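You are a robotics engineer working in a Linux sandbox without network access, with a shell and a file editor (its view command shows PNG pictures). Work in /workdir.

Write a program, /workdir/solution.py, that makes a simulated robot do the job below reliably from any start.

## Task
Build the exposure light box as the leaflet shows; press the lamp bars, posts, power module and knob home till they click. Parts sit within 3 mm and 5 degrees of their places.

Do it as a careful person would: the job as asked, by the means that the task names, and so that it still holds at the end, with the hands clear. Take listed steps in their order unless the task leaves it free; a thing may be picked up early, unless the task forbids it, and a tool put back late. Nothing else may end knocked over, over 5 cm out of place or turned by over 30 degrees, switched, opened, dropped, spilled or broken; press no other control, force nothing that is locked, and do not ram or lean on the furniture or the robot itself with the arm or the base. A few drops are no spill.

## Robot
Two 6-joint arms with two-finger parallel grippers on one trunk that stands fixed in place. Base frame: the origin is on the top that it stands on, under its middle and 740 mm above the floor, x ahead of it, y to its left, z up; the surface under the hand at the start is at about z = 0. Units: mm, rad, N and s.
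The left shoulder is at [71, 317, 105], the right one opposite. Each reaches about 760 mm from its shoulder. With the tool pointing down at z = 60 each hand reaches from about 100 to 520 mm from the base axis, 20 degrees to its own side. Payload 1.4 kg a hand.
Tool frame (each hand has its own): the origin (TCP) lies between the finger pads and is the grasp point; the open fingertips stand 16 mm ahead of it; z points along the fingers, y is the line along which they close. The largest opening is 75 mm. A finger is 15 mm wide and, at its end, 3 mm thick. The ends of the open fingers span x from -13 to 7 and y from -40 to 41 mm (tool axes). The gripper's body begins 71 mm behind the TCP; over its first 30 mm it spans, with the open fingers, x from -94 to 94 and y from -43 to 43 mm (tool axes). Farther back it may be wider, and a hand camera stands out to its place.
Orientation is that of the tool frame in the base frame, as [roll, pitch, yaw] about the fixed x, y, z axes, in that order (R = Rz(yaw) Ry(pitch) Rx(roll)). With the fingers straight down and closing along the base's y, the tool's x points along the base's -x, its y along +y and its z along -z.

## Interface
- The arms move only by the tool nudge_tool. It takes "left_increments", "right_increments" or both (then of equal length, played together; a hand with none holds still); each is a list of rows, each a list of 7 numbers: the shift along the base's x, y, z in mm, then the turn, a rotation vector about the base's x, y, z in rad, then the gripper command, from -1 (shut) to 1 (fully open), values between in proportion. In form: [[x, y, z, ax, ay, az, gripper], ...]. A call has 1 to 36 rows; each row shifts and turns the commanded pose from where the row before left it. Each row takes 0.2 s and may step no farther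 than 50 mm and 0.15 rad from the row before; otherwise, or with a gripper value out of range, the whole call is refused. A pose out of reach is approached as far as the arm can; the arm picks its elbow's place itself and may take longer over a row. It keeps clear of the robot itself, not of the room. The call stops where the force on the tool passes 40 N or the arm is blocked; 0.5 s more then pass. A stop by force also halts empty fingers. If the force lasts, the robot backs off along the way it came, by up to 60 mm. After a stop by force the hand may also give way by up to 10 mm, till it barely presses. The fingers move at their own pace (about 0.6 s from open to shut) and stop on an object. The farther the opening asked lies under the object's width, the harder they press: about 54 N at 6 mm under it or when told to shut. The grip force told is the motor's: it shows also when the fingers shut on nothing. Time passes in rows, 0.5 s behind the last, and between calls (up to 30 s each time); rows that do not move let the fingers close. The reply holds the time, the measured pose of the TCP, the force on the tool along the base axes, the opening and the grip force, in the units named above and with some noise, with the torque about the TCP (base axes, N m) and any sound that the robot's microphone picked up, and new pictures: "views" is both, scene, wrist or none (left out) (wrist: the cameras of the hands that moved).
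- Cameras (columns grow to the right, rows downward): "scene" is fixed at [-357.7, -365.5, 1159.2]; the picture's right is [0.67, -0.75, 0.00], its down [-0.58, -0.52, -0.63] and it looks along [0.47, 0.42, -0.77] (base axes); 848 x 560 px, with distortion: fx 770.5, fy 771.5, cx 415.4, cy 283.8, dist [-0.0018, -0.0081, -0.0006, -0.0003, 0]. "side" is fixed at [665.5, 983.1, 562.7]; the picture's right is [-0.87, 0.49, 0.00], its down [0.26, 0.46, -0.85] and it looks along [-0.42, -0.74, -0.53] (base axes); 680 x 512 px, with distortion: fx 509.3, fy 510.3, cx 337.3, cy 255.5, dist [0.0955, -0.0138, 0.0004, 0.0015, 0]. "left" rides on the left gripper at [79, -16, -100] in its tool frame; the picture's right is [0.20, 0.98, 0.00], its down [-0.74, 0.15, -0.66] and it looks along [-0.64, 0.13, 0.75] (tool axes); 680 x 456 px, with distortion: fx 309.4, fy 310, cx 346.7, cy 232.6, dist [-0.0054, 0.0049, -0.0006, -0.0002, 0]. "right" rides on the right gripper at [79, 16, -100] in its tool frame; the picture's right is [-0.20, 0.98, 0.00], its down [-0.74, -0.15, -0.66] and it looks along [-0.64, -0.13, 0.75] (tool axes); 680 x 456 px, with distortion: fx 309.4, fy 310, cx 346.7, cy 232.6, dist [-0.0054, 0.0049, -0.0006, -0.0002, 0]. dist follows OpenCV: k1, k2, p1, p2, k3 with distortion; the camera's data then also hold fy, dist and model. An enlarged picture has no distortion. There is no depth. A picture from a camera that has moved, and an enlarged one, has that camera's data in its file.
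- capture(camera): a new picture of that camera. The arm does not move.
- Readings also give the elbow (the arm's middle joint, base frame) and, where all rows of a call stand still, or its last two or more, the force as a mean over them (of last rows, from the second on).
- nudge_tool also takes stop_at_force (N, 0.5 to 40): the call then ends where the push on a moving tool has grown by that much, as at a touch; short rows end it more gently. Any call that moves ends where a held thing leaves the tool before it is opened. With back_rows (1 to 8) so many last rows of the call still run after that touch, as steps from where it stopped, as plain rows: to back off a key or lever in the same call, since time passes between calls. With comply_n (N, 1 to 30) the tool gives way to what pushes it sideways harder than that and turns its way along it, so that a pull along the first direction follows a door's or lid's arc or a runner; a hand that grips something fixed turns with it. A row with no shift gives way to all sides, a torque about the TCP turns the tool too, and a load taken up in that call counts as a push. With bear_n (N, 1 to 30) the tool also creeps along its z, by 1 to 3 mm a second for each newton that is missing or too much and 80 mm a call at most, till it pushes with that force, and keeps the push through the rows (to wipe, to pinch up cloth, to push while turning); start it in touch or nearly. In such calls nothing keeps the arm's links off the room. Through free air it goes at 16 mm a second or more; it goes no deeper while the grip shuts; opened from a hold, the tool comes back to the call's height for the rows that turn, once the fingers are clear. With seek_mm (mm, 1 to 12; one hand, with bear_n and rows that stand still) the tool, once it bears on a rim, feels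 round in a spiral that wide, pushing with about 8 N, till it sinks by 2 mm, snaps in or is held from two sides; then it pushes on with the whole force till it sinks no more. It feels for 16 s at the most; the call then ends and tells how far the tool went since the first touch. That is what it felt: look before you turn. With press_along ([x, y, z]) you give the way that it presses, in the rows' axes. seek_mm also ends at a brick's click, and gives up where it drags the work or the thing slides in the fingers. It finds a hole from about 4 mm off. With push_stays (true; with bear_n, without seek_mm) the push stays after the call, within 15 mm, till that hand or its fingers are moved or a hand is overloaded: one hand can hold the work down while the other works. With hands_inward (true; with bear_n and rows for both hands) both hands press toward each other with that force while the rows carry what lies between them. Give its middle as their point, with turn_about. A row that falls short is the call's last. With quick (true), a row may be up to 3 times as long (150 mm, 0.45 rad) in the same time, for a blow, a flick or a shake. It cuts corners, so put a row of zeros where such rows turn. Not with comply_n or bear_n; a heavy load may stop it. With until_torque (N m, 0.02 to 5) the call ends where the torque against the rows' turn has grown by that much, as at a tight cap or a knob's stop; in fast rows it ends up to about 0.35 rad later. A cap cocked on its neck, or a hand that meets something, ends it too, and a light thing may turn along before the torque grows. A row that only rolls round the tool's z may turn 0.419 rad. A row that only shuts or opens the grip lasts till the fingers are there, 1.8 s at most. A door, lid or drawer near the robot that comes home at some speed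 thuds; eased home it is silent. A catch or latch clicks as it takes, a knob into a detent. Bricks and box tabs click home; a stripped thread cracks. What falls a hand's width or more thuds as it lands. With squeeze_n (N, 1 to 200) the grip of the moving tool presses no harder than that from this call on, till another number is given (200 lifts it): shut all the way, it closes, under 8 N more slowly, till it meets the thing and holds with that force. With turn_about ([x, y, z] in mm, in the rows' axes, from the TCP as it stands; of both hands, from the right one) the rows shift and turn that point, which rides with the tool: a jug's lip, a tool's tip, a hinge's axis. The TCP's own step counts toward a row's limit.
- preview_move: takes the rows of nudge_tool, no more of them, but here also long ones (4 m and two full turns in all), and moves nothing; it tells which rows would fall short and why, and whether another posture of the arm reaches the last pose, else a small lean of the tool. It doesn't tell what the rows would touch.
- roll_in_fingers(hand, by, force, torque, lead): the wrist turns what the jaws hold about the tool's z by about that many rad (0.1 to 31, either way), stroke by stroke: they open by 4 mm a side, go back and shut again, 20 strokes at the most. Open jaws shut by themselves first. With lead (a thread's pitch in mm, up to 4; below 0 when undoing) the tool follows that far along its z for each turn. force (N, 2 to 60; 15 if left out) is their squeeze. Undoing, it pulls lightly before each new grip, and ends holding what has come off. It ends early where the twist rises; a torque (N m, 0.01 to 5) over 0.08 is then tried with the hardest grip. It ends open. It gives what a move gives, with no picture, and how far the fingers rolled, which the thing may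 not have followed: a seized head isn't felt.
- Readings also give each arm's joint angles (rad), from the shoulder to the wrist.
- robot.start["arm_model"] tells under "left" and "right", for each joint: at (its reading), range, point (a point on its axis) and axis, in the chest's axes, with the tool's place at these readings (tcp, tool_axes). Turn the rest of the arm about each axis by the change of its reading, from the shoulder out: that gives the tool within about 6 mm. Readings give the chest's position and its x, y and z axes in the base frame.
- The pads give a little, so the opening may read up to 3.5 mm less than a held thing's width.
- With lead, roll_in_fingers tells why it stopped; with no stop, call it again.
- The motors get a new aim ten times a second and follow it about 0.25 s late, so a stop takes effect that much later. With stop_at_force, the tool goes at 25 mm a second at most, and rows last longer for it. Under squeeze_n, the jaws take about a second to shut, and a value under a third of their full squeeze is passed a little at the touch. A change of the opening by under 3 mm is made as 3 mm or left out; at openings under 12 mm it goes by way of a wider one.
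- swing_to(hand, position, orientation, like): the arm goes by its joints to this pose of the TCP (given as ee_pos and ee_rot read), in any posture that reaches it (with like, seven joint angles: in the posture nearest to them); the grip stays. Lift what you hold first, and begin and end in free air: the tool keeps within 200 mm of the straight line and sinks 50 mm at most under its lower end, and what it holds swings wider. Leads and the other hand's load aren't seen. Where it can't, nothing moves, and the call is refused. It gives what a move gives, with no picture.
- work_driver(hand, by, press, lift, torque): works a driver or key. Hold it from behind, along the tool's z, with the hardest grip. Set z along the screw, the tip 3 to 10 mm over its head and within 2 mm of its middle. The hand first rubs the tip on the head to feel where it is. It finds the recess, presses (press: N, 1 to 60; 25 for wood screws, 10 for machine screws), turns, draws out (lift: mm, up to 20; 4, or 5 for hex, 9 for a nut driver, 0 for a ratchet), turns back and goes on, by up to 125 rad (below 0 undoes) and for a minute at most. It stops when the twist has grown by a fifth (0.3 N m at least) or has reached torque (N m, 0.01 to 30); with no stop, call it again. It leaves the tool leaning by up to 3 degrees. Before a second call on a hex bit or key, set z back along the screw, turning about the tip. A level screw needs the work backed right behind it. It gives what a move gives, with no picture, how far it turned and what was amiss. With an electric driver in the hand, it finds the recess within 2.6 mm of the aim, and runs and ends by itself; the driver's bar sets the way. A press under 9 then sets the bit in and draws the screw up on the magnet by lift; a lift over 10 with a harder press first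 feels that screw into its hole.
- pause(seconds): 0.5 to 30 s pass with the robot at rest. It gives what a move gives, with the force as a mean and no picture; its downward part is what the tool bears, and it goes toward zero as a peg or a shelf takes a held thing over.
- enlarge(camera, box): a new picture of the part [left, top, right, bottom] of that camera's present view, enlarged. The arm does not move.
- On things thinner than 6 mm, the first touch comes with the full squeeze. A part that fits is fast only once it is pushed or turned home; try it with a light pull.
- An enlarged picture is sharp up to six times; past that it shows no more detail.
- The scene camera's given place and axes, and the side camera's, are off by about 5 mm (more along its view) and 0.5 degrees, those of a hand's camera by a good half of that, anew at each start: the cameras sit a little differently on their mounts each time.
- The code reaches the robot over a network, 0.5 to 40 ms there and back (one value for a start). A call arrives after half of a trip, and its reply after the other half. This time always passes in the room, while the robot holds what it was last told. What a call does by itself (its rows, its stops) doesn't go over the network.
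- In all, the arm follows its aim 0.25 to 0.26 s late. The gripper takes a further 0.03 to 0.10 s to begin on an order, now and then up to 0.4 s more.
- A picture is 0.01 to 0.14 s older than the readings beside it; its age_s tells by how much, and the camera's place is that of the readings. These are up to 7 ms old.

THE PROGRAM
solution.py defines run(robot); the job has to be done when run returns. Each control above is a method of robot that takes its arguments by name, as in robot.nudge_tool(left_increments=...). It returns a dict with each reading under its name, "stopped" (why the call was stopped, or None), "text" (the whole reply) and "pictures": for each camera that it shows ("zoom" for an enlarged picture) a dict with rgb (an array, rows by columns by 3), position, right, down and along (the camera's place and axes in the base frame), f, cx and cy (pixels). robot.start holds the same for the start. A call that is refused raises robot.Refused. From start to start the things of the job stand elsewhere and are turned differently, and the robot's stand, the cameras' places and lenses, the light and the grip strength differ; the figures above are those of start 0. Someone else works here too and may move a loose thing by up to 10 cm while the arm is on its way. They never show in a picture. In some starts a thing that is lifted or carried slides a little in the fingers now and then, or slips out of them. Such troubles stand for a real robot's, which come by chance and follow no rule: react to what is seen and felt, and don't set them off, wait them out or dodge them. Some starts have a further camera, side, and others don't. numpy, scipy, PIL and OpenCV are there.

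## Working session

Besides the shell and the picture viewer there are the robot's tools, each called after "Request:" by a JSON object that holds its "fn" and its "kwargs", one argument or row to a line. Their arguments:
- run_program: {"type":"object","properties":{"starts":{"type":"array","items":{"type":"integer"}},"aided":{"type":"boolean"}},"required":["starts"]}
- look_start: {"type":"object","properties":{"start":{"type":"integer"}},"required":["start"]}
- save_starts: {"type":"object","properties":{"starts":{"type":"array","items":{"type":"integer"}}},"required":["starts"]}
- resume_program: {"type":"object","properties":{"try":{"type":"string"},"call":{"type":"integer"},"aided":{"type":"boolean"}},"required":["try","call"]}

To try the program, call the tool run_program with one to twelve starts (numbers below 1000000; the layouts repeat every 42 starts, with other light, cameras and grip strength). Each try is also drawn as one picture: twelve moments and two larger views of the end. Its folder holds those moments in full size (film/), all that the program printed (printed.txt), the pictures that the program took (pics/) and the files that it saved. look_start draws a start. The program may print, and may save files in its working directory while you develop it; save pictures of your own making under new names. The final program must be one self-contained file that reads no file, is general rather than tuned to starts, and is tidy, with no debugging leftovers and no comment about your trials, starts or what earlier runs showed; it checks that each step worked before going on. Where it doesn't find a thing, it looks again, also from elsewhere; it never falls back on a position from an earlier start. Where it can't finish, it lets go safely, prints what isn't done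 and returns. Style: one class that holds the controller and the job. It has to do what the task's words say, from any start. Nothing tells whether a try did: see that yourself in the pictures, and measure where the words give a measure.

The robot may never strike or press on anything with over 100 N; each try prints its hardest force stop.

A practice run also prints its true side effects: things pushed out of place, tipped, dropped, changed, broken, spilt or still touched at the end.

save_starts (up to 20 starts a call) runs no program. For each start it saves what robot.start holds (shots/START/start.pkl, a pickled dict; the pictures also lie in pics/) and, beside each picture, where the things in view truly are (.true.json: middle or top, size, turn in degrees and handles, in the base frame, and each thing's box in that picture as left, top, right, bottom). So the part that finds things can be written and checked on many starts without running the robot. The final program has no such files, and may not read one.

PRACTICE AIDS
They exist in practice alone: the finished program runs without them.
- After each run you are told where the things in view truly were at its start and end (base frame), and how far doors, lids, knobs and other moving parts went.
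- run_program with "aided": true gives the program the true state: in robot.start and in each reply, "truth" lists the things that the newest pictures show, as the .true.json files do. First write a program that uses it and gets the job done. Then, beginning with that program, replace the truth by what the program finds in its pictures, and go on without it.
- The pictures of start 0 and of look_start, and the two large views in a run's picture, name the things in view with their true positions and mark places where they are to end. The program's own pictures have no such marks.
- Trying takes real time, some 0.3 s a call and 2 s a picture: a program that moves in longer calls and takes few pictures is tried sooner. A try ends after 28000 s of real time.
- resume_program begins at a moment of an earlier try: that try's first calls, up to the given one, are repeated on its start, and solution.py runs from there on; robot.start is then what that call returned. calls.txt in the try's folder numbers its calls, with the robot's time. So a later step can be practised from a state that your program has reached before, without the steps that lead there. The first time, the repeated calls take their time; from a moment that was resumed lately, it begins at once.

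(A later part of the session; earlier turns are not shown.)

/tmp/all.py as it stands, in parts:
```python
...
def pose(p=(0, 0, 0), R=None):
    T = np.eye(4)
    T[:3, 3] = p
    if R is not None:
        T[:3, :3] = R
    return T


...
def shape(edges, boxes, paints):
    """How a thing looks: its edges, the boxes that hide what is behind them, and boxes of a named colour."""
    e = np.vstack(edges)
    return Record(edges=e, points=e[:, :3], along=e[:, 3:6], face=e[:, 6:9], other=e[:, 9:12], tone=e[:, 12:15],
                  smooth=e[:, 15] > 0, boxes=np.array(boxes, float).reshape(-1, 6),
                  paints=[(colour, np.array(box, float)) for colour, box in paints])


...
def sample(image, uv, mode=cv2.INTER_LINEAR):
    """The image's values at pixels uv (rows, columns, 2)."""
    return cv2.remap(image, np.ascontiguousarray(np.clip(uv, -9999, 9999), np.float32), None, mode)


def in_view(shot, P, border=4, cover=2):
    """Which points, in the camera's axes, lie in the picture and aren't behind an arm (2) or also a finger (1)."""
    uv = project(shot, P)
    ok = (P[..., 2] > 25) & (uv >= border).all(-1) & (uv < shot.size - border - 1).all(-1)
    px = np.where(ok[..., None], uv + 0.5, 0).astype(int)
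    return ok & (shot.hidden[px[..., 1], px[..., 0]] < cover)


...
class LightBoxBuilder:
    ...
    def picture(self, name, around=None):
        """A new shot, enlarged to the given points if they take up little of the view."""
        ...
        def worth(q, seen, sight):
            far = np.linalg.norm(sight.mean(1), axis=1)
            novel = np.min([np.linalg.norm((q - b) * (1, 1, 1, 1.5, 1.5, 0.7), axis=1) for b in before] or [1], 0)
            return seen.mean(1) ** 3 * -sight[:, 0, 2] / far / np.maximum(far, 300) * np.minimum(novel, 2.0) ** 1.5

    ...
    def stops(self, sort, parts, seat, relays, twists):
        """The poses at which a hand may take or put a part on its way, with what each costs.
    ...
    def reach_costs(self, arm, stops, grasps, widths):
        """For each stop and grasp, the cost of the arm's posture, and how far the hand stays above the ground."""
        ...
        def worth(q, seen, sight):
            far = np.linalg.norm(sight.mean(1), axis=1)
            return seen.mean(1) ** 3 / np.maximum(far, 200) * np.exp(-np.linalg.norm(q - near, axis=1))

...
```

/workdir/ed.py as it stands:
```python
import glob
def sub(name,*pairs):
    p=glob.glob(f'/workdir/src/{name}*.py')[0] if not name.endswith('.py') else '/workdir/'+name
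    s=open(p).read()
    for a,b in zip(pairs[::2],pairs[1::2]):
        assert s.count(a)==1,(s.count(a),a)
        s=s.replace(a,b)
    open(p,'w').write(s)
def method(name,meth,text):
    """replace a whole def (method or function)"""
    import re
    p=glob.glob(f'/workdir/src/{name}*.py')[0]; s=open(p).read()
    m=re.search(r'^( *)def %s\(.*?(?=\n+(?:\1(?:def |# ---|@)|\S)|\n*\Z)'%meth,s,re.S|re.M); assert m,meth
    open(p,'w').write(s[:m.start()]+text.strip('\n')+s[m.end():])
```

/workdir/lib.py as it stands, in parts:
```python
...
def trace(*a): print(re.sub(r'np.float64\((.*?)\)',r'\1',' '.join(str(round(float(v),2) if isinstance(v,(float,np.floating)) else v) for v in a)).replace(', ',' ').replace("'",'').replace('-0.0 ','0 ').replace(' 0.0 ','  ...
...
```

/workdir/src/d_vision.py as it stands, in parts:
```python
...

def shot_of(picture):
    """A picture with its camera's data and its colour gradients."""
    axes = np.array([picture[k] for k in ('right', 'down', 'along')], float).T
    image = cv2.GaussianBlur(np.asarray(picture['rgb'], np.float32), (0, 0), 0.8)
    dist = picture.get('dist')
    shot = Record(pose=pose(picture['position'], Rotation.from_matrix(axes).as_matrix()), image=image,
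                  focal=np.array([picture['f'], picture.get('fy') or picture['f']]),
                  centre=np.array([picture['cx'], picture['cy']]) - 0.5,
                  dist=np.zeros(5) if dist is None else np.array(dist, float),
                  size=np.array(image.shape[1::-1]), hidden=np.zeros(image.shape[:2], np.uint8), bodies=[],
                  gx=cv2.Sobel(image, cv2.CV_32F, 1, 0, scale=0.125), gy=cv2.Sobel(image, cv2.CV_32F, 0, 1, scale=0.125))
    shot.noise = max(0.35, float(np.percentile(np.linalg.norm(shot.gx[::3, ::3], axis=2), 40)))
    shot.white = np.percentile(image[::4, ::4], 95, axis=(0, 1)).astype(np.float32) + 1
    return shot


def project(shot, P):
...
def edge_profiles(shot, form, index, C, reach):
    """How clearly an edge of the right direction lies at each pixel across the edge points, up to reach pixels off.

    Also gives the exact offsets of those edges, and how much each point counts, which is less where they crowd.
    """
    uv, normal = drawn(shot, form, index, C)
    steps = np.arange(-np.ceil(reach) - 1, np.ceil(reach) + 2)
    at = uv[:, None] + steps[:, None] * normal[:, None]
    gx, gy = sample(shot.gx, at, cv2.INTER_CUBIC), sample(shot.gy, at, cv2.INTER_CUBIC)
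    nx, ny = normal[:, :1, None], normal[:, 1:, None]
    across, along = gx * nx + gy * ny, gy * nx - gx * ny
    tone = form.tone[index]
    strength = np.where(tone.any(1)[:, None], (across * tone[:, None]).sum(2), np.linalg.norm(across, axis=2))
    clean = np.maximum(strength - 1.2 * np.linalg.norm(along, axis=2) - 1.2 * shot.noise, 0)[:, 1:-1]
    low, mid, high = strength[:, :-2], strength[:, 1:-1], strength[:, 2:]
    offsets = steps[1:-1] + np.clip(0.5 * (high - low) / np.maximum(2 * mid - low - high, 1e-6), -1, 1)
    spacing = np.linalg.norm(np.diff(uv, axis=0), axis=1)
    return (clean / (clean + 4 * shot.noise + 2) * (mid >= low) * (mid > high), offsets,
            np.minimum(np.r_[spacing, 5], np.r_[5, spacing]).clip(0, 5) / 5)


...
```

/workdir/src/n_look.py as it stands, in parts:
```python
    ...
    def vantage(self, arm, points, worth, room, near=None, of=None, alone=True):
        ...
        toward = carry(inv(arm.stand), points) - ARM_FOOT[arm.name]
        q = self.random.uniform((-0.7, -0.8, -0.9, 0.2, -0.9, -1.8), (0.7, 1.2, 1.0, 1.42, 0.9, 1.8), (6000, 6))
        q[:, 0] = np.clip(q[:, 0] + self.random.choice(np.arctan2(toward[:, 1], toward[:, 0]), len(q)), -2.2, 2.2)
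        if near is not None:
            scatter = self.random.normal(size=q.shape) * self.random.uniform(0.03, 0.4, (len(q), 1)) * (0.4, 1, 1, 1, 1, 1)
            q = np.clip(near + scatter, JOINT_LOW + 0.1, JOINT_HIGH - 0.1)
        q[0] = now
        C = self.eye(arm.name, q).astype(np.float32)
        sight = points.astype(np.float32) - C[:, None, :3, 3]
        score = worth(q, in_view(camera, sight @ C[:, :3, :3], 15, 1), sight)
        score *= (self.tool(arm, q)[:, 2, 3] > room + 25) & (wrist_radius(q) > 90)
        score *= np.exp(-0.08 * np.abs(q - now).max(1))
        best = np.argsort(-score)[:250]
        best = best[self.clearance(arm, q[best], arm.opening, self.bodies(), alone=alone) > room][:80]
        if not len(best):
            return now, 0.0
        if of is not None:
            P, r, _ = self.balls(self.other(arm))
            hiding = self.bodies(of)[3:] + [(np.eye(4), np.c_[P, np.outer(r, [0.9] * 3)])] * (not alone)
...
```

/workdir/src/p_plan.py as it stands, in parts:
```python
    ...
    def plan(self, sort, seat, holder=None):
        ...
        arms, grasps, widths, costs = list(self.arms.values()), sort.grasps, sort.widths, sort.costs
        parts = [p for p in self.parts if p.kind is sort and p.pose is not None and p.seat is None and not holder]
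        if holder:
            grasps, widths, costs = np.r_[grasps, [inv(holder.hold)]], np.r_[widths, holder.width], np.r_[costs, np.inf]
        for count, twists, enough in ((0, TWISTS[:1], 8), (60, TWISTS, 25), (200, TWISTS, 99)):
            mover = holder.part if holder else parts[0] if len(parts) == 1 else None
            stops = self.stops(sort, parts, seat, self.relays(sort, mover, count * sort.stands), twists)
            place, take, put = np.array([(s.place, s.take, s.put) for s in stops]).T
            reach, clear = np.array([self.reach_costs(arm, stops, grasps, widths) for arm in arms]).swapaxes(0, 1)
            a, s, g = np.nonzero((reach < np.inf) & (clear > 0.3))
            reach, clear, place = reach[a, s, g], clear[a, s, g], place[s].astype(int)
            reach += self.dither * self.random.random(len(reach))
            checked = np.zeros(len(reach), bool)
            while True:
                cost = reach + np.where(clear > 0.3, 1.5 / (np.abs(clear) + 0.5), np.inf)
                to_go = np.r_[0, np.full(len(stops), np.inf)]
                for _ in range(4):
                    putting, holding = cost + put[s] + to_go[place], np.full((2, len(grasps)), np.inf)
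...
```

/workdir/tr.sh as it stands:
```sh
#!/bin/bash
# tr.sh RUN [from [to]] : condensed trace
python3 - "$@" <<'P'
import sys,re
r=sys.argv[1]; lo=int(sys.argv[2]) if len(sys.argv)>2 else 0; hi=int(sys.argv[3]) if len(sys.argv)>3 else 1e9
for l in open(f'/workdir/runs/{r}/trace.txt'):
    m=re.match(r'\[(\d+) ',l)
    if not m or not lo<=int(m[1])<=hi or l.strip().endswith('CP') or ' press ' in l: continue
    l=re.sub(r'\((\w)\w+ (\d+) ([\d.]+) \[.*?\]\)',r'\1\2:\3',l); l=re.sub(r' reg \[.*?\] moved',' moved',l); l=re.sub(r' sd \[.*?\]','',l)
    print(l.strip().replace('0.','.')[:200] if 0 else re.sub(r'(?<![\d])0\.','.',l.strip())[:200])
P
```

Request:
{"fn": "run_program", "kwargs": {
  "starts": [0,2,4,6,7,8,9,10,11,12,13,15],
  "aided": true
}}

```text
start 0: the program ran to its end; ended at 1601 s after 1011 calls; force stops 0; side effects: none; picture: runs/023_start0/film.png
truly, at the start (base frame, mm): short wall middle [350.0, 527.0, 41.0], turned -103.0 degrees; short wall middle [383.0, 519.0, 41.0], turned -103.0 degrees; long wall middle [416.0, 512.0, 41.0], turned -103.0 degrees; long wall middle [449.0, 504.0, 41.0], turned -103.0 degrees; glass top middle [564.0, 477.0, 17.0], turned -103.0 degrees; pressure lid middle [458.0, -57.0, 28.0], turned -103.0 degrees; lamp bar middle [132.0, -9.0, 8.0], turned 121.0 degrees; lamp bar middle [273.0, -10.0, 17.0], turned -103.0 degrees; lamp bar middle [316.0, -19.0, 17.0], turned -103.0 degrees; lamp bar middle [273.0, -234.0, 13.0], turned 9.0 degrees; corner post middle [229.0, -148.0, 52.0], turned -103.0 degrees; corner post middle [283.0, -161.0, 52.0], turned -103.0 degrees; corner post middle [336.0, -173.0, 52.0], turned -103.0 degrees; corner post middle [390.0, -185.0, 52.0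], turned -103.0 degrees; power module middle [313.0, 294.0, 21.0], turned -103.0 degrees; timer knob middle [153.0, 132.0, 10.0], turned 31.0 degrees
truly, at the end (base frame, mm): short wall middle [514.0, 299.0, 63.0], turned 167.0 degrees; short wall middle [467.0, 95.0, 63.0], turned 167.0 degrees; long wall middle [569.0, 179.0, 63.0], turned 77.0 degrees; long wall middle [413.0, 216.0, 63.0], turned 77.0 degrees; glass top middle [491.0, 197.0, 101.0], turned -103.0 degrees; pressure lid middle [490.0, 197.0, 118.0], turned -103.0 degrees; lamp bar middle [544.0, 185.0, 36.0], turned -103.0 degrees; lamp bar middle [509.0, 193.0, 36.0], turned -103.0 degrees; lamp bar middle [473.0, 201.0, 36.0], turned 77.0 degrees; lamp bar middle [438.0, 209.0, 36.0], turned 77.0 degrees; corner post middle [593.0, 281.0, 62.0], turned -13.0 degrees; corner post middle [545.0, 77.0, 62.0], turned -13.0 degrees; corner post middle [437.0, 317.0, 62.0], turned -14.0 degrees; corner post middle [389.0, 113.0, 62.0], turned -13.0 degrees; power module middle [386.0, 277.0, 38.0], turned 77.0 degrees; timer knob middle [358.0, 156.0, 44.0], turned -64.0 degrees
Mishap: no clear way for the right arm
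Mishap: no clear way for the right arm
Mishap: no clear way for the right arm
Mishap: no clear way for the right arm
The light box is built.

start 2: the simulator could not run this start; take another

start 4: the program did not end by itself; ended at 96 s after 47 calls; force stops 0; side effects: none; picture: runs/023_start4/film.png
truly, at the start (base frame, mm): short wall middle [159.0, 38.0, 41.0], turned -84.0 degrees; short wall middle [193.0, 41.0, 41.0], turned -84.0 degrees; long wall middle [227.0, 45.0, 41.0], turned -84.0 degrees; long wall middle [261.0, 48.0, 41.0], turned -84.0 degrees; glass top middle [378.0, 60.0, 17.0], turned -84.0 degrees; pressure lid middle [449.0, -481.0, 28.0], turned -84.0 degrees; lamp bar middle [184.0, -594.0, 14.0], turned -109.0 degrees; lamp bar middle [258.0, -495.0, 17.0], turned -84.0 degrees; lamp bar middle [325.0, -705.0, 14.0], turned -25.0 degrees; lamp bar middle [346.0, -486.0, 17.0], turned -84.0 degrees; corner post middle [261.0, -640.0, 52.0], turned -84.0 degrees; corner post middle [316.0, -635.0, 52.0], turned -84.0 degrees; corner post middle [370.0, -630.0, 52.0], turned -84.0 degrees; corner post middle [425.0, -624.0, 52.0], turned -84.0 degrees; power module middle [74.0, -475.0, 12.0], turned 165.0 degrees; timer knob middle [39.0, -145.0, 10.0], turned 100.0 degrees
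truly, at the end (base frame, mm): short wall middle [159.0, 38.0, 41.0], turned -84.0 degrees; short wall middle [193.0, 41.0, 41.0], turned -84.0 degrees; long wall middle [227.0, 45.0, 41.0], turned -84.0 degrees; long wall middle [261.0, 48.0, 41.0], turned -84.0 degrees; glass top middle [378.0, 60.0, 17.0], turned -84.0 degrees; pressure lid middle [449.0, -481.0, 28.0], turned -84.0 degrees; lamp bar middle [184.0, -594.0, 14.0], turned -109.0 degrees; lamp bar middle [258.0, -495.0, 17.0], turned -84.0 degrees; lamp bar middle [325.0, -705.0, 14.0], turned -25.0 degrees; lamp bar middle [346.0, -486.0, 17.0], turned -84.0 degrees; corner post middle [261.0, -640.0, 52.0], turned -84.0 degrees; corner post middle [316.0, -635.0, 52.0], turned -84.0 degrees; corner post middle [370.0, -630.0, 52.0], turned -84.0 degrees; corner post middle [425.0, -624.0, 52.0], turned -84.0 degrees; power module middle [74.0, -475.0, 12.0], turned 165.0 degrees; timer knob middle [39.0, -145.0, 10.0], turned 100.0 degrees

start 6: the program did not end by itself; ended at 116 s after 49 calls; force stops 0; side effects: none; picture: runs/023_start6/film.png
truly, at the start (base frame, mm): short wall middle [206.0, -11.0, 41.0], turned -77.0 degrees; short wall middle [239.0, -4.0, 41.0], turned -77.0 degrees; long wall middle [272.0, 4.0, 41.0], turned -77.0 degrees; long wall middle [305.0, 12.0, 41.0], turned -77.0 degrees; glass top middle [420.0, 39.0, 17.0], turned -77.0 degrees; pressure lid middle [562.0, -487.0, 28.0], turned -77.0 degrees; lamp bar middle [263.0, -616.0, 8.0], turned -59.0 degrees; lamp bar middle [380.0, -787.0, 8.0], turned 168.0 degrees; lamp bar middle [418.0, -516.0, 17.0], turned -77.0 degrees; lamp bar middle [461.0, -506.0, 17.0], turned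 -77.0 degrees; corner post middle [397.0, -670.0, 52.0], turned -77.0 degrees; corner post middle [451.0, -657.0, 52.0], turned -77.0 degrees; corner post middle [504.0, -645.0, 52.0], turned -77.0 degrees; corner post middle [558.0, -632.0, 52.0], turned -77.0 degrees; power module middle [132.0, -184.0, 12.0], turned 9.0 degrees; timer knob middle [204.0, -448.0, 10.0], turned -133.0 degrees
truly, at the end (base frame, mm): short wall middle [206.0, -11.0, 41.0], turned -77.0 degrees; short wall middle [239.0, -4.0, 41.0], turned -77.0 degrees; long wall middle [272.0, 4.0, 41.0], turned -77.0 degrees; long wall middle [305.0, 12.0, 41.0], turned -77.0 degrees; glass top middle [420.0, 39.0, 17.0], turned -77.0 degrees; pressure lid middle [562.0, -487.0, 28.0], turned -77.0 degrees; lamp bar middle [263.0, -616.0, 8.0], turned -59.0 degrees; lamp bar middle [380.0, -787.0, 8.0], turned 168.0 degrees; lamp bar middle [418.0, -516.0, 17.0], turned -77.0 degrees; lamp bar middle [461.0, -506.0, 17.0], turned -77.0 degrees; corner post middle [397.0, -670.0, 52.0], turned -77.0 degrees; corner post middle [451.0, -657.0, 52.0], turned -77.0 degrees; corner post middle [504.0, -645.0, 52.0], turned -77.0 degrees; corner post middle [558.0, -632.0, 52.0], turned -77.0 degrees; power module middle [132.0, -184.0, 12.0], turned 9.0 degrees; timer knob middle [204.0, -448.0, 10.0], turned -133.0 degrees

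start 7: the simulator could not run this start; take another

start 8: the program did not end by itself; ended at 141 s after 57 calls; force stops 0; side effects: none; picture: runs/023_start8/film.png
truly, at the start (base frame, mm): short wall middle [179.0, 219.0, 41.0], turned -78.0 degrees; short wall middle [212.0, 226.0, 41.0], turned -78.0 degrees; long wall middle [246.0, 233.0, 41.0], turned -78.0 degrees; long wall middle [279.0, 240.0, 41.0], turned -78.0 degrees; glass top middle [394.0, 265.0, 17.0], turned -78.0 degrees; pressure lid middle [526.0, -264.0, 28.0], turned -78.0 degrees; lamp bar middle [512.0, -531.0, 8.0], turned -146.0 degrees; lamp bar middle [264.0, -360.0, 14.0], turned 127.0 degrees; lamp bar middle [382.0, -290.0, 17.0], turned -78.0 degrees; lamp bar middle [425.0, -281.0, 17.0], turned -78.0 degrees; corner post middle [358.0, -443.0, 52.0], turned -78.0 degrees; corner post middle [412.0, -432.0, 52.0], turned -78.0 degrees; corner post middle [466.0, -420.0, 52.0], turned -78.0 degrees; corner post middle [519.0, -408.0, 52.0], turned -78.0 degrees; power module middle [96.0, 103.0, 12.0], turned -25.0 degrees; timer knob middle [271.0, -206.0, 19.0], turned -154.0 degrees
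truly, at the end (base frame, mm): short wall middle [179.0, 219.0, 41.0], turned -78.0 degrees; short wall middle [212.0, 226.0, 41.0], turned -78.0 degrees; long wall middle [246.0, 233.0, 41.0], turned -78.0 degrees; long wall middle [279.0, 240.0, 41.0], turned -78.0 degrees; glass top middle [394.0, 265.0, 17.0], turned -78.0 degrees; pressure lid middle [526.0, -264.0, 28.0], turned -78.0 degrees; lamp bar middle [512.0, -531.0, 8.0], turned -146.0 degrees; lamp bar middle [264.0, -360.0, 14.0], turned 127.0 degrees; lamp bar middle [382.0, -290.0, 17.0], turned -78.0 degrees; lamp bar middle [425.0, -281.0, 17.0], turned -78.0 degrees; corner post middle [358.0, -443.0, 52.0], turned -78.0 degrees; corner post middle [412.0, -432.0, 52.0], turned -78.0 degrees; corner post middle [466.0, -420.0, 52.0], turned -78.0 degrees; corner post middle [519.0, -408.0, 52.0], turned -78.0 degrees; power module middle [96.0, 103.0, 12.0], turned -25.0 degrees; timer knob middle [271.0, -206.0, 19.0], turned -154.0 degrees

start 9: the simulator could not run this start; take another

start 10: the program ran to its end; ended at 1707 s after 1073 calls; force stops 0; side effects: none; picture: runs/023_start10/film.png
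truly, at the start (base frame, mm): short wall middle [277.0, 528.0, 41.0], turned -94.0 degrees; short wall middle [311.0, 526.0, 41.0], turned -94.0 degrees; long wall middle [345.0, 523.0, 41.0], turned -94.0 degrees; long wall middle [379.0, 521.0, 41.0], turned -94.0 degrees; glass top middle [496.0, 512.0, 17.0], turned -94.0 degrees; pressure lid middle [474.0, -32.0, 28.0], turned -94.0 degrees; lamp bar middle [151.0, -60.0, 13.0], turned 6.0 degrees; lamp bar middle [284.0, -14.0, 17.0], turned -94.0 degrees; lamp bar middle [328.0, -17.0, 17.0], turned -94.0 degrees; lamp bar middle [388.0, -277.0, 8.0], turned 163.0 degrees; corner post middle [262.0, -158.0, 52.0], turned -94.0 degrees; corner post middle [317.0, -162.0, 52.0], turned -94.0 degrees; corner post middle [372.0, -165.0, 52.0], turned -94.0 degrees; corner post middle [427.0, -169.0, 52.0], turned -94.0 degrees; power module middle [185.0, 485.0, 12.0], turned -115.0 degrees; timer knob middle [268.0, 168.0, 19.0], turned -94.0 degrees
truly, at the end (base frame, mm): short wall middle [475.0, 329.0, 63.0], turned 176.0 degrees; short wall middle [460.0, 120.0, 63.0], turned 176.0 degrees; long wall middle [548.0, 219.0, 63.0], turned 86.0 degrees; long wall middle [388.0, 230.0, 63.0], turned 86.0 degrees; glass top middle [468.0, 224.0, 101.0], turned -94.0 degrees; pressure lid middle [468.0, 224.0, 118.0], turned -94.0 degrees; lamp bar middle [522.0, 220.0, 36.0], turned 86.0 degrees; lamp bar middle [486.0, 223.0, 36.0], turned -94.0 degrees; lamp bar middle [450.0, 225.0, 36.0], turned 86.0 degrees; lamp bar middle [414.0, 228.0, 36.0], turned 86.0 degrees; corner post middle [555.0, 323.0, 62.0], turned -4.0 degrees; corner post middle [540.0, 113.0, 62.0], turned -4.0 degrees; corner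 post middle [395.0, 334.0, 62.0], turned -4.0 degrees; corner post middle [380.0, 125.0, 62.0], turned -4.0 degrees; power module middle [352.0, 287.0, 38.0], turned 86.0 degrees; timer knob middle [343.0, 163.0, 44.0], turned -68.0 degrees
Mishap: the right arm was stopped: stopped in row 5 (right hand): the arm was blocked (hand on something outside); the commanded pose is now the measured one
Mishap: the fingers missed the pressure lid
The light box is built.

start 11: the program ran to its end; ended at 1451 s after 969 calls; force stops 0; side effects: none; picture: runs/023_start11/film.png
truly, at the start (base frame, mm): short wall middle [550.0, 560.0, 41.0], turned -127.0 degrees; short wall middle [577.0, 539.0, 41.0], turned -127.0 degrees; long wall middle [604.0, 519.0, 41.0], turned -127.0 degrees; long wall middle [631.0, 498.0, 41.0], turned -127.0 degrees; glass top middle [801.0, 444.0, 17.0], turned 50.0 degrees; pressure lid middle [409.0, -17.0, 28.0], turned -127.0 degrees; lamp bar middle [225.0, 129.0, 17.0], turned -127.0 degrees; lamp bar middle [106.0, -78.0, 13.0], turned 1.0 degrees; lamp bar middle [295.0, 76.0, 17.0], turned -127.0 degrees; lamp bar middle [100.0, 153.0, 8.0], turned 20.0 degrees; corner post middle [163.0, -6.0, 52.0], turned -127.0 degrees; corner post middle [207.0, -40.0, 52.0], turned -127.0 degrees; corner post middle [250.0, -73.0, 52.0], turned -127.0 degrees; corner post middle [294.0, -106.0, 52.0], turned -127.0 degrees; power module middle [339.0, 545.0, 12.0], turned 68.0 degrees; timer knob middle [346.0, 263.0, 19.0], turned -127.0 degrees
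truly, at the end (base frame, mm): short wall middle [607.0, 285.0, 63.0], turned 143.0 degrees; short wall middle [480.0, 118.0, 63.0], turned 143.0 degrees; long wall middle [607.0, 152.0, 63.0], turned -127.0 degrees; long wall middle [480.0, 250.0, 63.0], turned -127.0 degrees; glass top middle [798.0, 444.0, 17.0], turned 62.0 degrees; pressure lid middle [409.0, -17.0, 28.0], turned -127.0 degrees; lamp bar middle [586.0, 168.0, 36.0], turned 52.0 degrees; lamp bar middle [500.0, 233.0, 36.0], turned 53.0 degrees; lamp bar middle [558.0, 190.0, 36.0], turned 53.0 degrees; lamp bar middle [529.0, 212.0, 36.0], turned -128.0 degrees; corner post middle [671.0, 236.0, 62.0], turned -37.0 degrees; corner post middle [544.0, 69.0, 62.0], turned -128.0 degrees; corner post middle [543.0, 333.0, 62.0], turned -127.0 degrees; corner post middle [416.0, 166.0, 62.0], turned -127.0 degrees; power module middle [481.0, 317.0, 38.0], turned 53.0 degrees; timer knob middle [406.0, 218.0, 44.0], turned -146.0 degrees
Mishap: the fingers missed the glass top
Mishap: the fingers missed the glass top
Mishap: the fingers missed the glass top
Mishap: the fingers missed the glass top
Mishap: the fingers missed the glass top
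Mishap: the fingers missed the glass top
Not fitted: glass top, pressure lid

start 12: the program ran to its end; ended at 1496 s after 970 calls; force stops 0; side effects: none; picture: runs/023_start12/film.png
truly, at the start (base frame, mm): short wall middle [357.0, 598.0, 41.0], turned -104.0 degrees; short wall middle [390.0, 590.0, 41.0], turned -104.0 degrees; long wall middle [423.0, 581.0, 41.0], turned -104.0 degrees; long wall middle [456.0, 573.0, 41.0], turned -104.0 degrees; glass top middle [570.0, 544.0, 17.0], turned -104.0 degrees; pressure lid middle [452.0, 12.0, 28.0], turned -104.0 degrees; lamp bar middle [233.0, -228.0, 8.0], turned -53.0 degrees; lamp bar middle [193.0, -23.0, 17.0], turned -9.0 degrees; lamp bar middle [311.0, 53.0, 17.0], turned -104.0 degrees; lamp bar middle [448.0, -185.0, 16.0], turned -67.0 degrees; corner post middle [221.0, -74.0, 52.0], turned -104.0 degrees; corner post middle [274.0, -88.0, 52.0], turned -104.0 degrees; corner post middle [328.0, -101.0, 52.0], turned -104.0 degrees; corner post middle [381.0, -115.0, 52.0], turned -104.0 degrees; power module middle [208.0, 522.0, 12.0], turned -174.0 degrees; timer knob middle [144.0, 105.0, 10.0], turned -149.0 degrees
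truly, at the end (base frame, mm): short wall middle [517.0, 367.0, 63.0], turned 166.0 degrees; short wall middle [465.0, 164.0, 63.0], turned 166.0 degrees; long wall middle [568.0, 246.0, 63.0], turned -104.0 degrees; long wall middle [413.0, 286.0, 63.0], turned -104.0 degrees; glass top middle [492.0, 265.0, 101.0], turned -105.0 degrees; pressure lid middle [491.0, 265.0, 118.0], turned -104.0 degrees; lamp bar middle [474.0, 270.0, 36.0], turned 75.0 degrees; lamp bar middle [508.0, 261.0, 36.0], turned 76.0 degrees; lamp bar middle [543.0, 252.0, 36.0], turned 76.0 degrees; lamp bar middle [439.0, 278.0, 36.0], turned 75.0 degrees; corner post middle [594.0, 347.0, 62.0], turned -14.0 degrees; corner post middle [542.0, 144.0, 62.0], turned -105.0 degrees; corner post middle [439.0, 387.0, 62.0], turned -105.0 degrees; corner post middle [387.0, 183.0, 62.0], turned -104.0 degrees; power module middle [388.0, 348.0, 38.0], turned -105.0 degrees; timer knob middle [357.0, 227.0, 44.0], turned 116.0 degrees
The light box is built.

start 13: the program ran to its end; ended at 1532 s after 990 calls; force stops 0; side effects: none; picture: runs/023_start13/film.png
truly, at the start (base frame, mm): short wall middle [232.0, 8.0, 41.0], turned -80.0 degrees; short wall middle [265.0, 14.0, 41.0], turned -80.0 degrees; long wall middle [299.0, 20.0, 41.0], turned -80.0 degrees; long wall middle [332.0, 26.0, 41.0], turned -80.0 degrees; glass top middle [449.0, 46.0, 17.0], turned -80.0 degrees; pressure lid middle [559.0, -488.0, 28.0], turned -80.0 degrees; lamp bar middle [269.0, -586.0, 14.0], turned -1.0 degrees; lamp bar middle [370.0, -516.0, 17.0], turned -80.0 degrees; lamp bar middle [413.0, -484.0, 17.0], turned 92.0 degrees; lamp bar middle [493.0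, -735.0, 13.0], turned -117.0 degrees; corner post middle [383.0, -661.0, 52.0], turned -80.0 degrees; corner post middle [437.0, -651.0, 52.0], turned -80.0 degrees; corner post middle [492.0, -642.0, 52.0], turned -80.0 degrees; corner post middle [546.0, -633.0, 52.0], turned -80.0 degrees; power module middle [289.0, -221.0, 21.0], turned -80.0 degrees; timer knob middle [239.0, -105.0, 19.0], turned -172.0 degrees
truly, at the end (base frame, mm): short wall middle [472.0, -137.0, 63.0], turned -170.0 degrees; short wall middle [508.0, -344.0, 63.0], turned -170.0 degrees; long wall middle [569.0, -227.0, 63.0], turned 100.0 degrees; long wall middle [412.0, -254.0, 63.0], turned 100.0 degrees; glass top middle [490.0, -241.0, 101.0], turned -80.0 degrees; pressure lid middle [491.0, -240.0, 118.0], turned -80.0 degrees; lamp bar middle [544.0, -232.0, 36.0], turned 99.0 degrees; lamp bar middle [508.0, -238.0, 36.0], turned 99.0 degrees; lamp bar middle [473.0, -244.0, 36.0], turned 100.0 degrees; lamp bar middle [437.0, -250.0, 36.0], turned -80.0 degrees; corner post middle [551.0, -124.0, 62.0], turned 10.0 degrees; corner post middle [587.0, -331.0, 62.0], turned 10.0 degrees; corner post middle [394.0, -151.0, 62.0], turned 10.0 degrees; corner post middle [430.0, -358.0, 62.0], turned -80.0 degrees; power module middle [363.0, -208.0, 38.0], turned -80.0 degrees; timer knob middle [384.0, -331.0, 44.0], turned -154.0 degrees
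Mishap: the fingers missed the lamp bar
The light box is built.

start 15: the simulator could not run this start; take another
```

```bash
cd /workdir; dmesg 2>/dev/null | grep -i -E "oom|killed" | tail -12 | cut -c1-220; for s in 4 6 8; do echo == $s; tail -3 runs/023_start$s/printed.txt; tail -2 runs/023_start$s/trace.txt | cut -c1-200; done; ls runs | grep 023; ls -la --time-style=full-iso runs/023_start0 | head -12
```

```text
== 4
[39 t89] side 0.91 [-0.46  3.06 12.09  0.33  0.3   0.27]
[45 t89] scan right 0.12 0.53 1.0
== 6
[45 t98] scan right 0.1 0.42 1.0
[47 t104] scan right 0.08 0.3 1.0
== 8
[52 t120] scan right 0.08 0.45 1.0
[54 t127] scan left 0.06 0.35 1.0
023_start0
023_start10
023_start11
023_start12
023_start13
023_start15
023_start2
023_start4
023_start6
023_start7
023_start8
023_start9
total 73540
drwxr-xr-x  4 agent agent     4096 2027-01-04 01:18:45.191331419 +0000 .
drwxr-xr-x 51 agent agent     4096 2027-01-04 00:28:53.983222093 +0000 ..
-rw-r--r--  1 agent agent    22262 1970-01-01 00:00:00.000000000 +0000 calls.txt
drwxr-xr-x  2 agent agent     4096 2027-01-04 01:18:45.099331416 +0000 film
-rw-r--r--  1 agent agent  1467711 1970-01-01 00:00:00.000000000 +0000 film.png
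-rw-r--r--  1 agent agent 71173599 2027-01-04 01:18:21.047330537 +0000 log.pkl
drwxr-xr-x  2 agent agent    36864 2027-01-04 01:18:12.879330238 +0000 pics
-rw-r--r--  1 agent agent      180 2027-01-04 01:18:21.047330537 +0000 printed.txt
-rw-r--r--  1 agent agent   105350 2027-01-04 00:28:53.987579579 +0000 solution.py
-rw-r--r--  1 agent agent    38380 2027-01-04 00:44:23.087256051 +0000 state_117.gz
-rw-r--r--  1 agent agent    35467 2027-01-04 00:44:32.943852553 +0000 state_122.gz
```

```bash
cd /workdir && for s in 0 10 11 12 13; do echo == $s; grep -E "MISHAP|tamp" runs/023_start$s/trace.txt | cut -c1-150; python3 - <<E
import re
o=[];n=0
for l in open('runs/023_start$s/trace.txt'):
    if ' land ' in l: n+=1
    if 'SEATED' in l: o.append(f"{l.split()[4]}:{n}"); n=0
print(*o)
E
done
```

```text
== 0
[109 t303] tamp [-0.1 0.5 -0.1 0.2 0 0.1] 10.2
[244 t520] MISHAP RuntimeError(no clear way for the right arm)
[249 t526] MISHAP RuntimeError(no clear way for the right arm)
[254 t532] MISHAP RuntimeError(no clear way for the right arm)
[260 t541] MISHAP RuntimeError(no clear way for the right arm)
bar:1 bar:3 bar:1 bar:1 module:1 knob:2 post:1 post:1 post:1 post:1 wall:1 wall:2 wall:1 wall:1 top:2 lid:1
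== 10
[293 t599] MISHAP RuntimeError(the right arm was stopped: stopped in row 5 (right hand): the arm was blocked (hand on something outside); the commande
[1013 t1626] MISHAP RuntimeError(the fingers missed the pressure lid)
bar:2 bar:1 bar:6 bar:2 module:1 knob:1 post:2 post:2 post:1 post:1 wall:2 wall:1 wall:1 wall:1 top:1 lid:1
== 11
[869 t1309] MISHAP RuntimeError(the fingers missed the glass top)
[888 t1336] MISHAP RuntimeError(the fingers missed the glass top)
[907 t1363] MISHAP RuntimeError(the fingers missed the glass top)
[926 t1387] MISHAP RuntimeError(the fingers missed the glass top)
[945 t1413] MISHAP RuntimeError(the fingers missed the glass top)
[964 t1437] MISHAP RuntimeError(the fingers missed the glass top)
bar:1 bar:1 bar:1 bar:1 module:1 knob:1 post:1 post:1 post:1 post:1 wall:1 wall:1 wall:1 wall:2
== 12
bar:1 bar:1 bar:1 bar:1 module:1 knob:1 post:1 post:1 post:1 post:1 wall:2 wall:1 wall:2 wall:2 top:1 lid:1
== 13
[225 t469] MISHAP RuntimeError(the fingers missed the lamp bar)
bar:1 bar:1 bar:1 bar:1 module:1 knob:1 post:1 post:1 post:1 post:2 wall:1 wall:2 wall:2 wall:1 top:1 lid:1
```

```bash
cd /workdir && cat > e_.py <<'E'
from ed import *
method('d_vision','shot_of','''
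def shot_of(picture):
    """A picture with its camera's data and its colour gradients, which are kept in hundredths."""
    axes = np.array([picture[k] for k in ('right', 'down', 'along')], float).T
    image = cv2.GaussianBlur(np.asarray(picture['rgb'], np.float32), (0, 0), 0.8)
    gx, gy = (cv2.Sobel(image, -1, *order, scale=12.5).round().astype(np.int16) for order in ((1, 0), (0, 1)))
    dist = picture.get('dist')
    return Record(pose=pose(picture['position'], Rotation.from_matrix(axes).as_matrix()),
                  focal=np.array([picture['f'], picture.get('fy') or picture['f']]),
                  centre=np.array([picture['cx'], picture['cy']]) - 0.5,
                  dist=np.zeros(5) if dist is None else np.array(dist, float),
                  image=image.round().astype(np.uint8), gx=gx, gy=gy, size=np.array(image.shape[1::-1]),
                  hidden=np.zeros(image.shape[:2], np.uint8), bodies=[],
                  noise=max(0.35, float(np.percentile(np.linalg.norm(gx[::3, ::3] / 100, axis=2), 40))),
                  white=np.percentile(image[::4, ::4], 95, axis=(0, 1)).astype(np.float32) + 1)
''')
sub('d_vision',"gx, gy = sample(shot.gx, at, cv2.INTER_CUBIC), sample(shot.gy, at, cv2.INTER_CUBIC)","gx, gy = (sample(g, at, cv2.INTER_CUBIC) / 100 for g in (shot.gx, shot.gy))")
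sub('n_look',"""        sight = points.astype(np.float32) - C[:, None, :3, 3]
        score = worth(q, in_view(camera, sight @ C[:, :3, :3], 15, 1), sight)
""","""        score = np.zeros(len(q))
        for some in np.split(np.arange(len(q)), 12):
            sight = points.astype(np.float32) - C[some, None, :3, 3]
            score[some] = worth(q[some], in_view(camera, sight @ C[some, :3, :3], 15, 1), sight)
""")
sub('p_plan',"""            reach, clear = np.array([self.reach_costs(arm, stops, grasps, widths) for arm in arms]).swapaxes(0, 1)
""","""            reach, clear = np.concatenate([[self.reach_costs(arm, stops[i:i + 50], grasps, widths) for arm in arms]
                                           for i in range(0, len(stops), 50)], 2).swapaxes(0, 1)
""")
E
python3 e_.py; python3 t46.py; echo; ./tr.sh 023_start0 225 275; ./tr.sh 023_start10 270 320
```

```text
start 98 98 0; init 134 135 1; plate 149 135 1; sight 166 142 2; sight 167 151 2; sight 176 156 2; sight 176 159 2; sight 185 165 3; sight 185 168 3; sight 193 174 3; sight 201 181 3; left 201 181 3; sight 201 182 4; sight 205 188 4; sight 213 193 5; sight 217 197 5; sight 222 202 5; sight 227 208 5; sight 233 213 6; sight 238 218 6; right 238 218 6; scene 238 235 6; side 238 235 6; scan 284 264 7; scan 286 266 7; scan 290 270 8; scan 296 276 8; scan 304 284 9; scan 305 286 9; found 376 376 12; found 380 380 14; found 384 384 16; found 386 386 18; found 386 386 22; found 386 386 22; found 386 386 22; found 386 386 22; rack 387 387 24; rack 389 389 25; end 389 389 25; plan 389 389 26; plan 441 395 33; 
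[226 t473] sight .91 .95 [s173:.95 r195:.97 l193:.79 s141:.96] moved [0 .3 .2 .6 0 -.2] true ([.6 .7 .2] -.3 0)
[226 t473] SEATED lamp bar True [0 .3 .2 .6 0 -.2]
[226 t473] plan lamp bar 7.75 [(right [469.0 -134.0 4.0] 24 3.7 [0 0 0]) (right [207.0 -380.0 .0] 0 6.3 np.int64(4)) (left [207.0 -380.0 .0] 0 7.8 np.int64(4)) (left [.0 -54.0 33.0] 0 2.8 .0)]
[229 t482] inspect lamp bar [43 3 4 1] .47 .73 [r248:.5 s102:.4] moved [.9 .3 .3 .6 -2.4 -.2] true ([4.8 -17.5 -1.6] .4 8)
[233 t491] scan right .45 .81 1.0
[235 t495] scan right .16 .31 1.0
[237 t499] scan left .07 .13 1.0
[240 t509] found lamp bar .9 .85 421.1 [ 467.4  -115.65    4.86] [-.06 -.12  .99]
[240 t509] plan lamp bar 4.86 [(right [467.0 -116.0 5.0] 54 1.1 [0 0 0]) (right [.0 -54.0 33.0] 50 1.9 .0)]
[242 t513] inspect lamp bar [40 0 0 0] .82 .95 [s129:.82] moved [-.1 -.2 -.1 -.3 .5 -.2] true ([.1 -.7 -.3] .1 8)
[242 t513] plan lamp bar 4.88 [(right [467.0 -116.0 5.0] 54 1.1 [0 0 0]) (right [.0 -54.0 33.0] 50 1.9 .0)]
[243 t514] travel: no clear way for the right arm
[244 t520] travel: no clear way for the right arm
[244 t520] MISHAP RuntimeError(no clear way for the right arm)
[246 t523] plan lamp bar 4.99 [(right [467.0 -116.0 5.0] 54 1.1 [0 0 0]) (right [.0 -54.0 33.0] 50 1.9 .0)]
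[248 t525] inspect lamp bar [41 -1 -1 -1] .83 .97 [s128:.84] moved [.0 -.1 -.1 0 .1 -.1] true ([.1 -.7 -.4] 0 8)
[248 t525] plan lamp bar 5.01 [(right [467.0 -116.0 5.0] 54 1.0 [0 0 0]) (right [.0 -54.0 33.0] 50 1.9 .0)]
[249 t526] travel: no clear way for the right arm
[249 t526] travel: no clear way for the right arm
[249 t526] MISHAP RuntimeError(no clear way for the right arm)
[251 t529] plan lamp bar 5.28 [(right [467.0 -116.0 5.0] 54 1.0 [0 0 0]) (right [.0 -54.0 33.0] 50 1.9 .0)]
[253 t531] inspect lamp bar [40 0 -1 1] .81 .97 [s128:.82] moved [.0 0 0 0 0 -.0] true ([.2 -.7 -.4] 0 8)
[253 t531] plan lamp bar 4.98 [(right [467.0 -116.0 5.0] 53 1.0 [0 0 0]) (right [.0 -54.0 33.0] 50 1.9 .0)]
[254 t532] travel: no clear way for the right arm
[254 t532] travel: no clear way for the right arm
[254 t532] MISHAP RuntimeError(no clear way for the right arm)
[256 t535] plan lamp bar 5.32 [(right [467.0 -116.0 5.0] 53 3.2 [0 0 0]) (right [.0 -54.0 33.0] 50 1.9 .0)]
[259 t539] inspect lamp bar [125 -2 -2 -2] .81 .92 [r274:.82 s130:.8] moved [0 .3 .1 .2 -.1 .2] true ([.1 -.5 -.3] .3 8)
[259 t539] plan lamp bar 5.52 [(right [467.0 -116.0 5.0] 54 1.2 [0 0 0]) (right [.0 -54.0 33.0] 50 1.9 .0)]
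[260 t541] travel: no clear way for the right arm
[260 t541] travel: no clear way for the right arm
[260 t541] MISHAP RuntimeError(no clear way for the right arm)
[263 t546] plan lamp bar 5.62 [(right [467.0 -116.0 5.0] 54 3.1 [0 0 0]) (right [.0 -54.0 33.0] 50 1.9 .0)]
[266 t547] inspect lamp bar [128 -2 0 -1] .82 .91 [r278:.83 s130:.81] moved [.3 .2 -.1 .2 -.3 .1] true ([.4 -.3 -.3] .4 8)
[266 t547] plan lamp bar 5.04 [(right [468.0 -115.0 5.0] 54 3.0 [0 0 0]) (right [.0 -54.0 33.0] 50 1.9 .0)]
[273 t558] sight .89 .7 [r180:.96 s130:.8] moved [0 -.1 .1 .2 -.5 -.0] true ([.3 -.3 -.2] .4 8)
[274 t561] at grasp [1.6 -1.1 1.5 .2 .2 .1]
[270 t565] hold 14.8 [.68 .68 .68] .88 [l189:.71 s168:.76 s153:.68 r76:.43] moved [-2.0 1.3 -.8 .8 0 .4] true ([1.2 1.2 .2] .6 1)
[277 t572] hold 14.8 [.67 .67 .67] .88 [l182:.59 s157:.77 s144:.79 r78:.42] moved [2.5 2.2 .9 .1 0 -.5] true ([.5 1.0 -.4] .4 0)
[284 t580] hold 14.8 [.74 .74 .74] .89 [l184:.71 s159:.82 s147:.78 r75:.59] moved [0 -1.0 .2 -.4 0 -.2] true ([.3 .3 .0] -.4 1)
[286 t586] land 0 [-.9 .5 -3.3 .2 .3 .0] 2.93 [1.2 1.6 .6]
[287 t588] lowered [-.5 .4 1.4 0 -.1 .0] [1.4 .3 3.2] 14.8
[293 t599] MISHAP RuntimeError(the right arm was stopped: stopped in row 5 (right hand): the arm was blocked (hand on something outside); the commanded pose is now the measured one)
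[296 t604] plan lamp bar 6.85 [(right [128.0 -342.0 .0] 50 5.1 np.int64(4)) (left [128.0 -342.0 .0] 0 9.3 np.int64(4)) (left [.0 -54.0 33.0] 0 4.3 .0)]
[304 t628] plan lamp bar 2.18 [(left [126.0 -342.0 .0] 0 7.8 [0 0 0]) (left [.0 -54.0 33.0] 0 2.8 .0)]
[304 t628] travel: no clear way for the left arm
[309 t639] inspect lamp bar [186 126 129 124] .89 .77 [l245:.99 s152:.83 s130:.78] moved [.6 -1.2 .5 -.8 -.1 -.2] true ([-.1 .4 .5] -.4 0)
[309 t639] plan lamp bar 1.98 [(left [126.0 -343.0 .0] 1 8.1 [0 0 0]) (left [.0 -54.0 33.0] 0 2.8 .0)]
[317 t649] sight .81 .76 [l238:.85 s152:.84 s78:.64] moved [.0 0 -.2 0 0 .1] true ([-.1 .4 .3] -.4 0)
[318 t652] at grasp [.2 -.7 .3 .2 -.2 .1]
```

```bash
cd /workdir && grep -E "^\[2(8[6-9]|9[0-9]) " runs/023_start10/trace.txt | cut -c1-170;  ./tr.sh 023_start10 235 265 | grep plan; grep -E "^\[(29[0-9]|30[0-9]|31[0-9]) " runs/023_start0/trace.txt | grep -E "press|SEAT|land" | cut -c1-170; ./tr.sh 023_start10 995 1040; ./tr.sh 023_start13 210 245
```

```text
[286 t586] land 0 [-0.9 0.5 -3.3 0.2 0.3 0.0] 2.93 [1.2 1.6 0.6]
[287 t588] lowered [-0.5 0.4 1.4 0 -0.1 0.0] [1.4 0.3 3.2] 14.8
[288 t590]   press 8 [1.4 -0.4 -2.2 0.1 -0.7 0.0] [ 0.6 -0.9  7.2] 
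[289 t591]   press 12 [2.7 -0.7 -5.0 0 -0.9 -0.1] [-1.7 -1.3 10.6] 
[290 t593]   press 16 [3.6 -1.2 -6.1 -0.2 -1.5 -0.1] [ 0.3 -0.6 15.5] 
[291 t595]   press 20 [6.3 -0.7 -9.2 -0.6 -2.0 -0.0] [-1.9 -1.1 18.7] 
[292 t597]   press 24 [6.8 -1.3 -11.2 -0.5 -2.3 0.0] [-0.5 -1.6 22.7] 
[293 t599] MISHAP RuntimeError(the right arm was stopped: stopped in row 5 (right hand): the arm was blocked (hand on something outside); the commanded pose is now the me
[296 t604] CP
[296 t604] plan lamp bar 6.85 [(right [128.0 -342.0 0.0] 50 5.1 np.int64(4)) (left [128.0 -342.0 0.0] 0 9.3 np.int64(4)) (left [0.0 -54.0 33.0] 0 4.3 0.0)]
[242 t524] plan lamp bar 3.87 [(right [507.0 -43.0 -1.0] 50 4.8 [0 0 0]) (right [.0 -54.0 33.0] 50 1.9 .0)]
[246 t530] plan lamp bar 3.88 [(right [507.0 -42.0 -1.0] 50 4.7 [0 0 0]) (right [.0 -54.0 33.0] 50 1.9 .0)]
[262 t550] plan lamp bar 2.36 [(right [.0 -54.0 33.0] 50 .5 .0)]
[296 t592] land 0 [-0.7 0 -3.4 0.3 0 -0.0] 3.27 [1.8 1.7 1.1]
[298 t596]   press 8 [0.8 -1.2 -3.0 -0.2 -0.6 -0.1] [1.6 0.  8.6] 
[299 t598]   press 12 [2.3 -1.8 -5.5 -0.4 -0.8 -0.1] [ 0.7  0.5 12. ] 
[300 t599]   press 16 [3.3 -2.2 -7.4 -0.5 -1.1 -0.1] [-0.2  0.9 16. ] 
[301 t601]   press 20 [4.8 -3.1 -12.0 -1.0 -1.9 -0.0] [ 1.1  0.8 17.3] snap
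[311 t611] SEATED lamp bar True [0 0.1 0.1 0.3 0 -0.2]
[996 t1596] sight .93 .91 [s502:.95 r501:.94 s366:.94 l245:.86] moved [-.2 .3 .7 .1 0 .2] true ([.9 0 .7] 0 0)
[996 t1596] SEATED glass top False [-.2 .3 .7 .1 0 .2]
[996 t1596] plan pressure lid 2.13 [(left [255.0 25.0 8.0] 30 15.8 [0 0 0]) (left [.0 0 109.0] 30 16.9 .0)]
[997 t1602] travel: the left arm was stopped: row 15 (row 15: the arm would meet the other arm; short by 7.0 mm and .035 rad)
[1002 t1608] inspect pressure lid [216] .83 .84 [l349:.82 s212:.81 s120:.87] moved [.1 -.1 .1 .1 0 -.0] true ([1.4 0 -.9] -.2 0)
[1002 t1608] plan pressure lid 2.13 [(left [255.0 25.0 8.0] 30 15.9 [0 0 0]) (left [.0 0 109.0] 30 16.9 .0)]
[1010 t1617] sight .81 .77 [l267:.78 s107:.88 s127:.82] moved [.1 0 0 0 0 -.0] true ([1.5 0 -.9] -.2 0)
[1011 t1621] at grasp [14.3 2.9 16.5 -.8 2.4 .3]
[1013 t1626] MISHAP RuntimeError(the fingers missed the pressure lid)
[1016 t1631] plan pressure lid 2.37 [(left [255.0 25.0 8.0] 30 15.9 [0 0 0]) (left [.0 0 109.0] 30 16.9 .0)]
[1020 t1633] inspect pressure lid [214] .87 .8 [l345:.89 s161:.82 s120:.89] moved [.6 0 0 0 0 .0] true ([1.0 -.1 -.9] -.1 0)
[1020 t1633] plan pressure lid 2.2 [(left [256.0 25.0 8.0] 30 15.9 [0 0 0]) (left [.0 0 109.0] 30 16.9 .0)]
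[1028 t1642] sight .81 .75 [l258:.78 s109:.89 s130:.81] moved [-.2 .2 -.1 0 -.1 -.1] true ([.7 .1 -1.0] -.2 0)
[1029 t1645] at grasp [2.9 1.4 1.3 -.2 .2 -.2]
[1036 t1652] hold 69.4 [.79 .8 .8] .83 [l269:.75 s135:.8 s124:.92] moved [1.7 -3.5 -1.8 -.4 -.2 .0] true ([1.6 .1 -.8] -.2 2)
[1036 t1652] plan pressure lid .5 [(left [.0 0 109.0] 30 18.5 .0)]
[211 t440] sight .91 .93 [l178:.97 s138:.95 r179:.83 s140:.93] moved [0 .2 .2 .3 0 -.0] true ([.4 -.2 .2] -.2 0)
[211 t440] SEATED lamp bar True [0 .2 .2 .3 0 -.0]
[211 t440] plan lamp bar 17.8 [(right [485.0 -82.0 5.0] 36 7.4 [.22 0 .6]) (right [.0 -54.0 33.0] 40 2.0 .0)]
[214 t449] inspect lamp bar [183 0 -2 -3] .88 .82 [r262:.95 s266:.82] moved [.6 -.3 -.1 .5 -.4 -.1] true ([-.4 .1 -.1] .1 5)
[214 t449] plan lamp bar 16.14 [(right [486.0 -82.0 5.0] 46 .8 [.11 0 .6]) (right [.0 -54.0 33.0] 50 1.9 .0)]
[222 t461] sight .81 .85 [s244:.77 r100:.93 l39:.79] moved [1.5 .4 .6 1.2 -1.1 -.0] true ([.9 .3 .5] .2 5)
[223 t465] at grasp [2.2 -.6 2.0 .3 .1 -.2]
[225 t469] MISHAP RuntimeError(the fingers missed the lamp bar)
[228 t473] plan lamp bar 16.29 [(right [486.0 -82.0 5.0] 46 .8 [.11 0 .6]) (right [.0 -54.0 33.0] 50 1.9 .0)]
[232 t478] inspect lamp bar [-31 -5 -4 -5] .04 .24 [s45:.05 r29:.03] moved [-1.8 3.5 -26.4 135.5 -101.8 43.1] true ([-9.3 -4.7 -41.1] -20.4 4)
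[236 t489] scan right .32 .6 1.0
[238 t495] scan right .12 .24 1.0
[240 t504] scan right .04 .08 .29
[242 t507] found lamp bar .85 .88 430.73 [494.69 -77.18   5.41] [-.07 -.05  1.  ]
[242 t507] plan lamp bar 13.89 [(right [495.0 -77.0 5.0] 36 10.5 [.22 0 .3]) (right [.0 -54.0 33.0] 40 2.0 .0)]
[245 t515] inspect lamp bar [205 0 4 3] .97 .91 [s258:.98 r262:.96] moved [-.4 -.4 -.2 -.1 0 .0] true ([-.7 .2 .2] -.4 4)
[245 t515] plan lamp bar 13.78 [(right [494.0 -78.0 5.0] 36 10.1 [.22 0 .3]) (right [.0 -54.0 33.0] 40 2.0 .0)]
```

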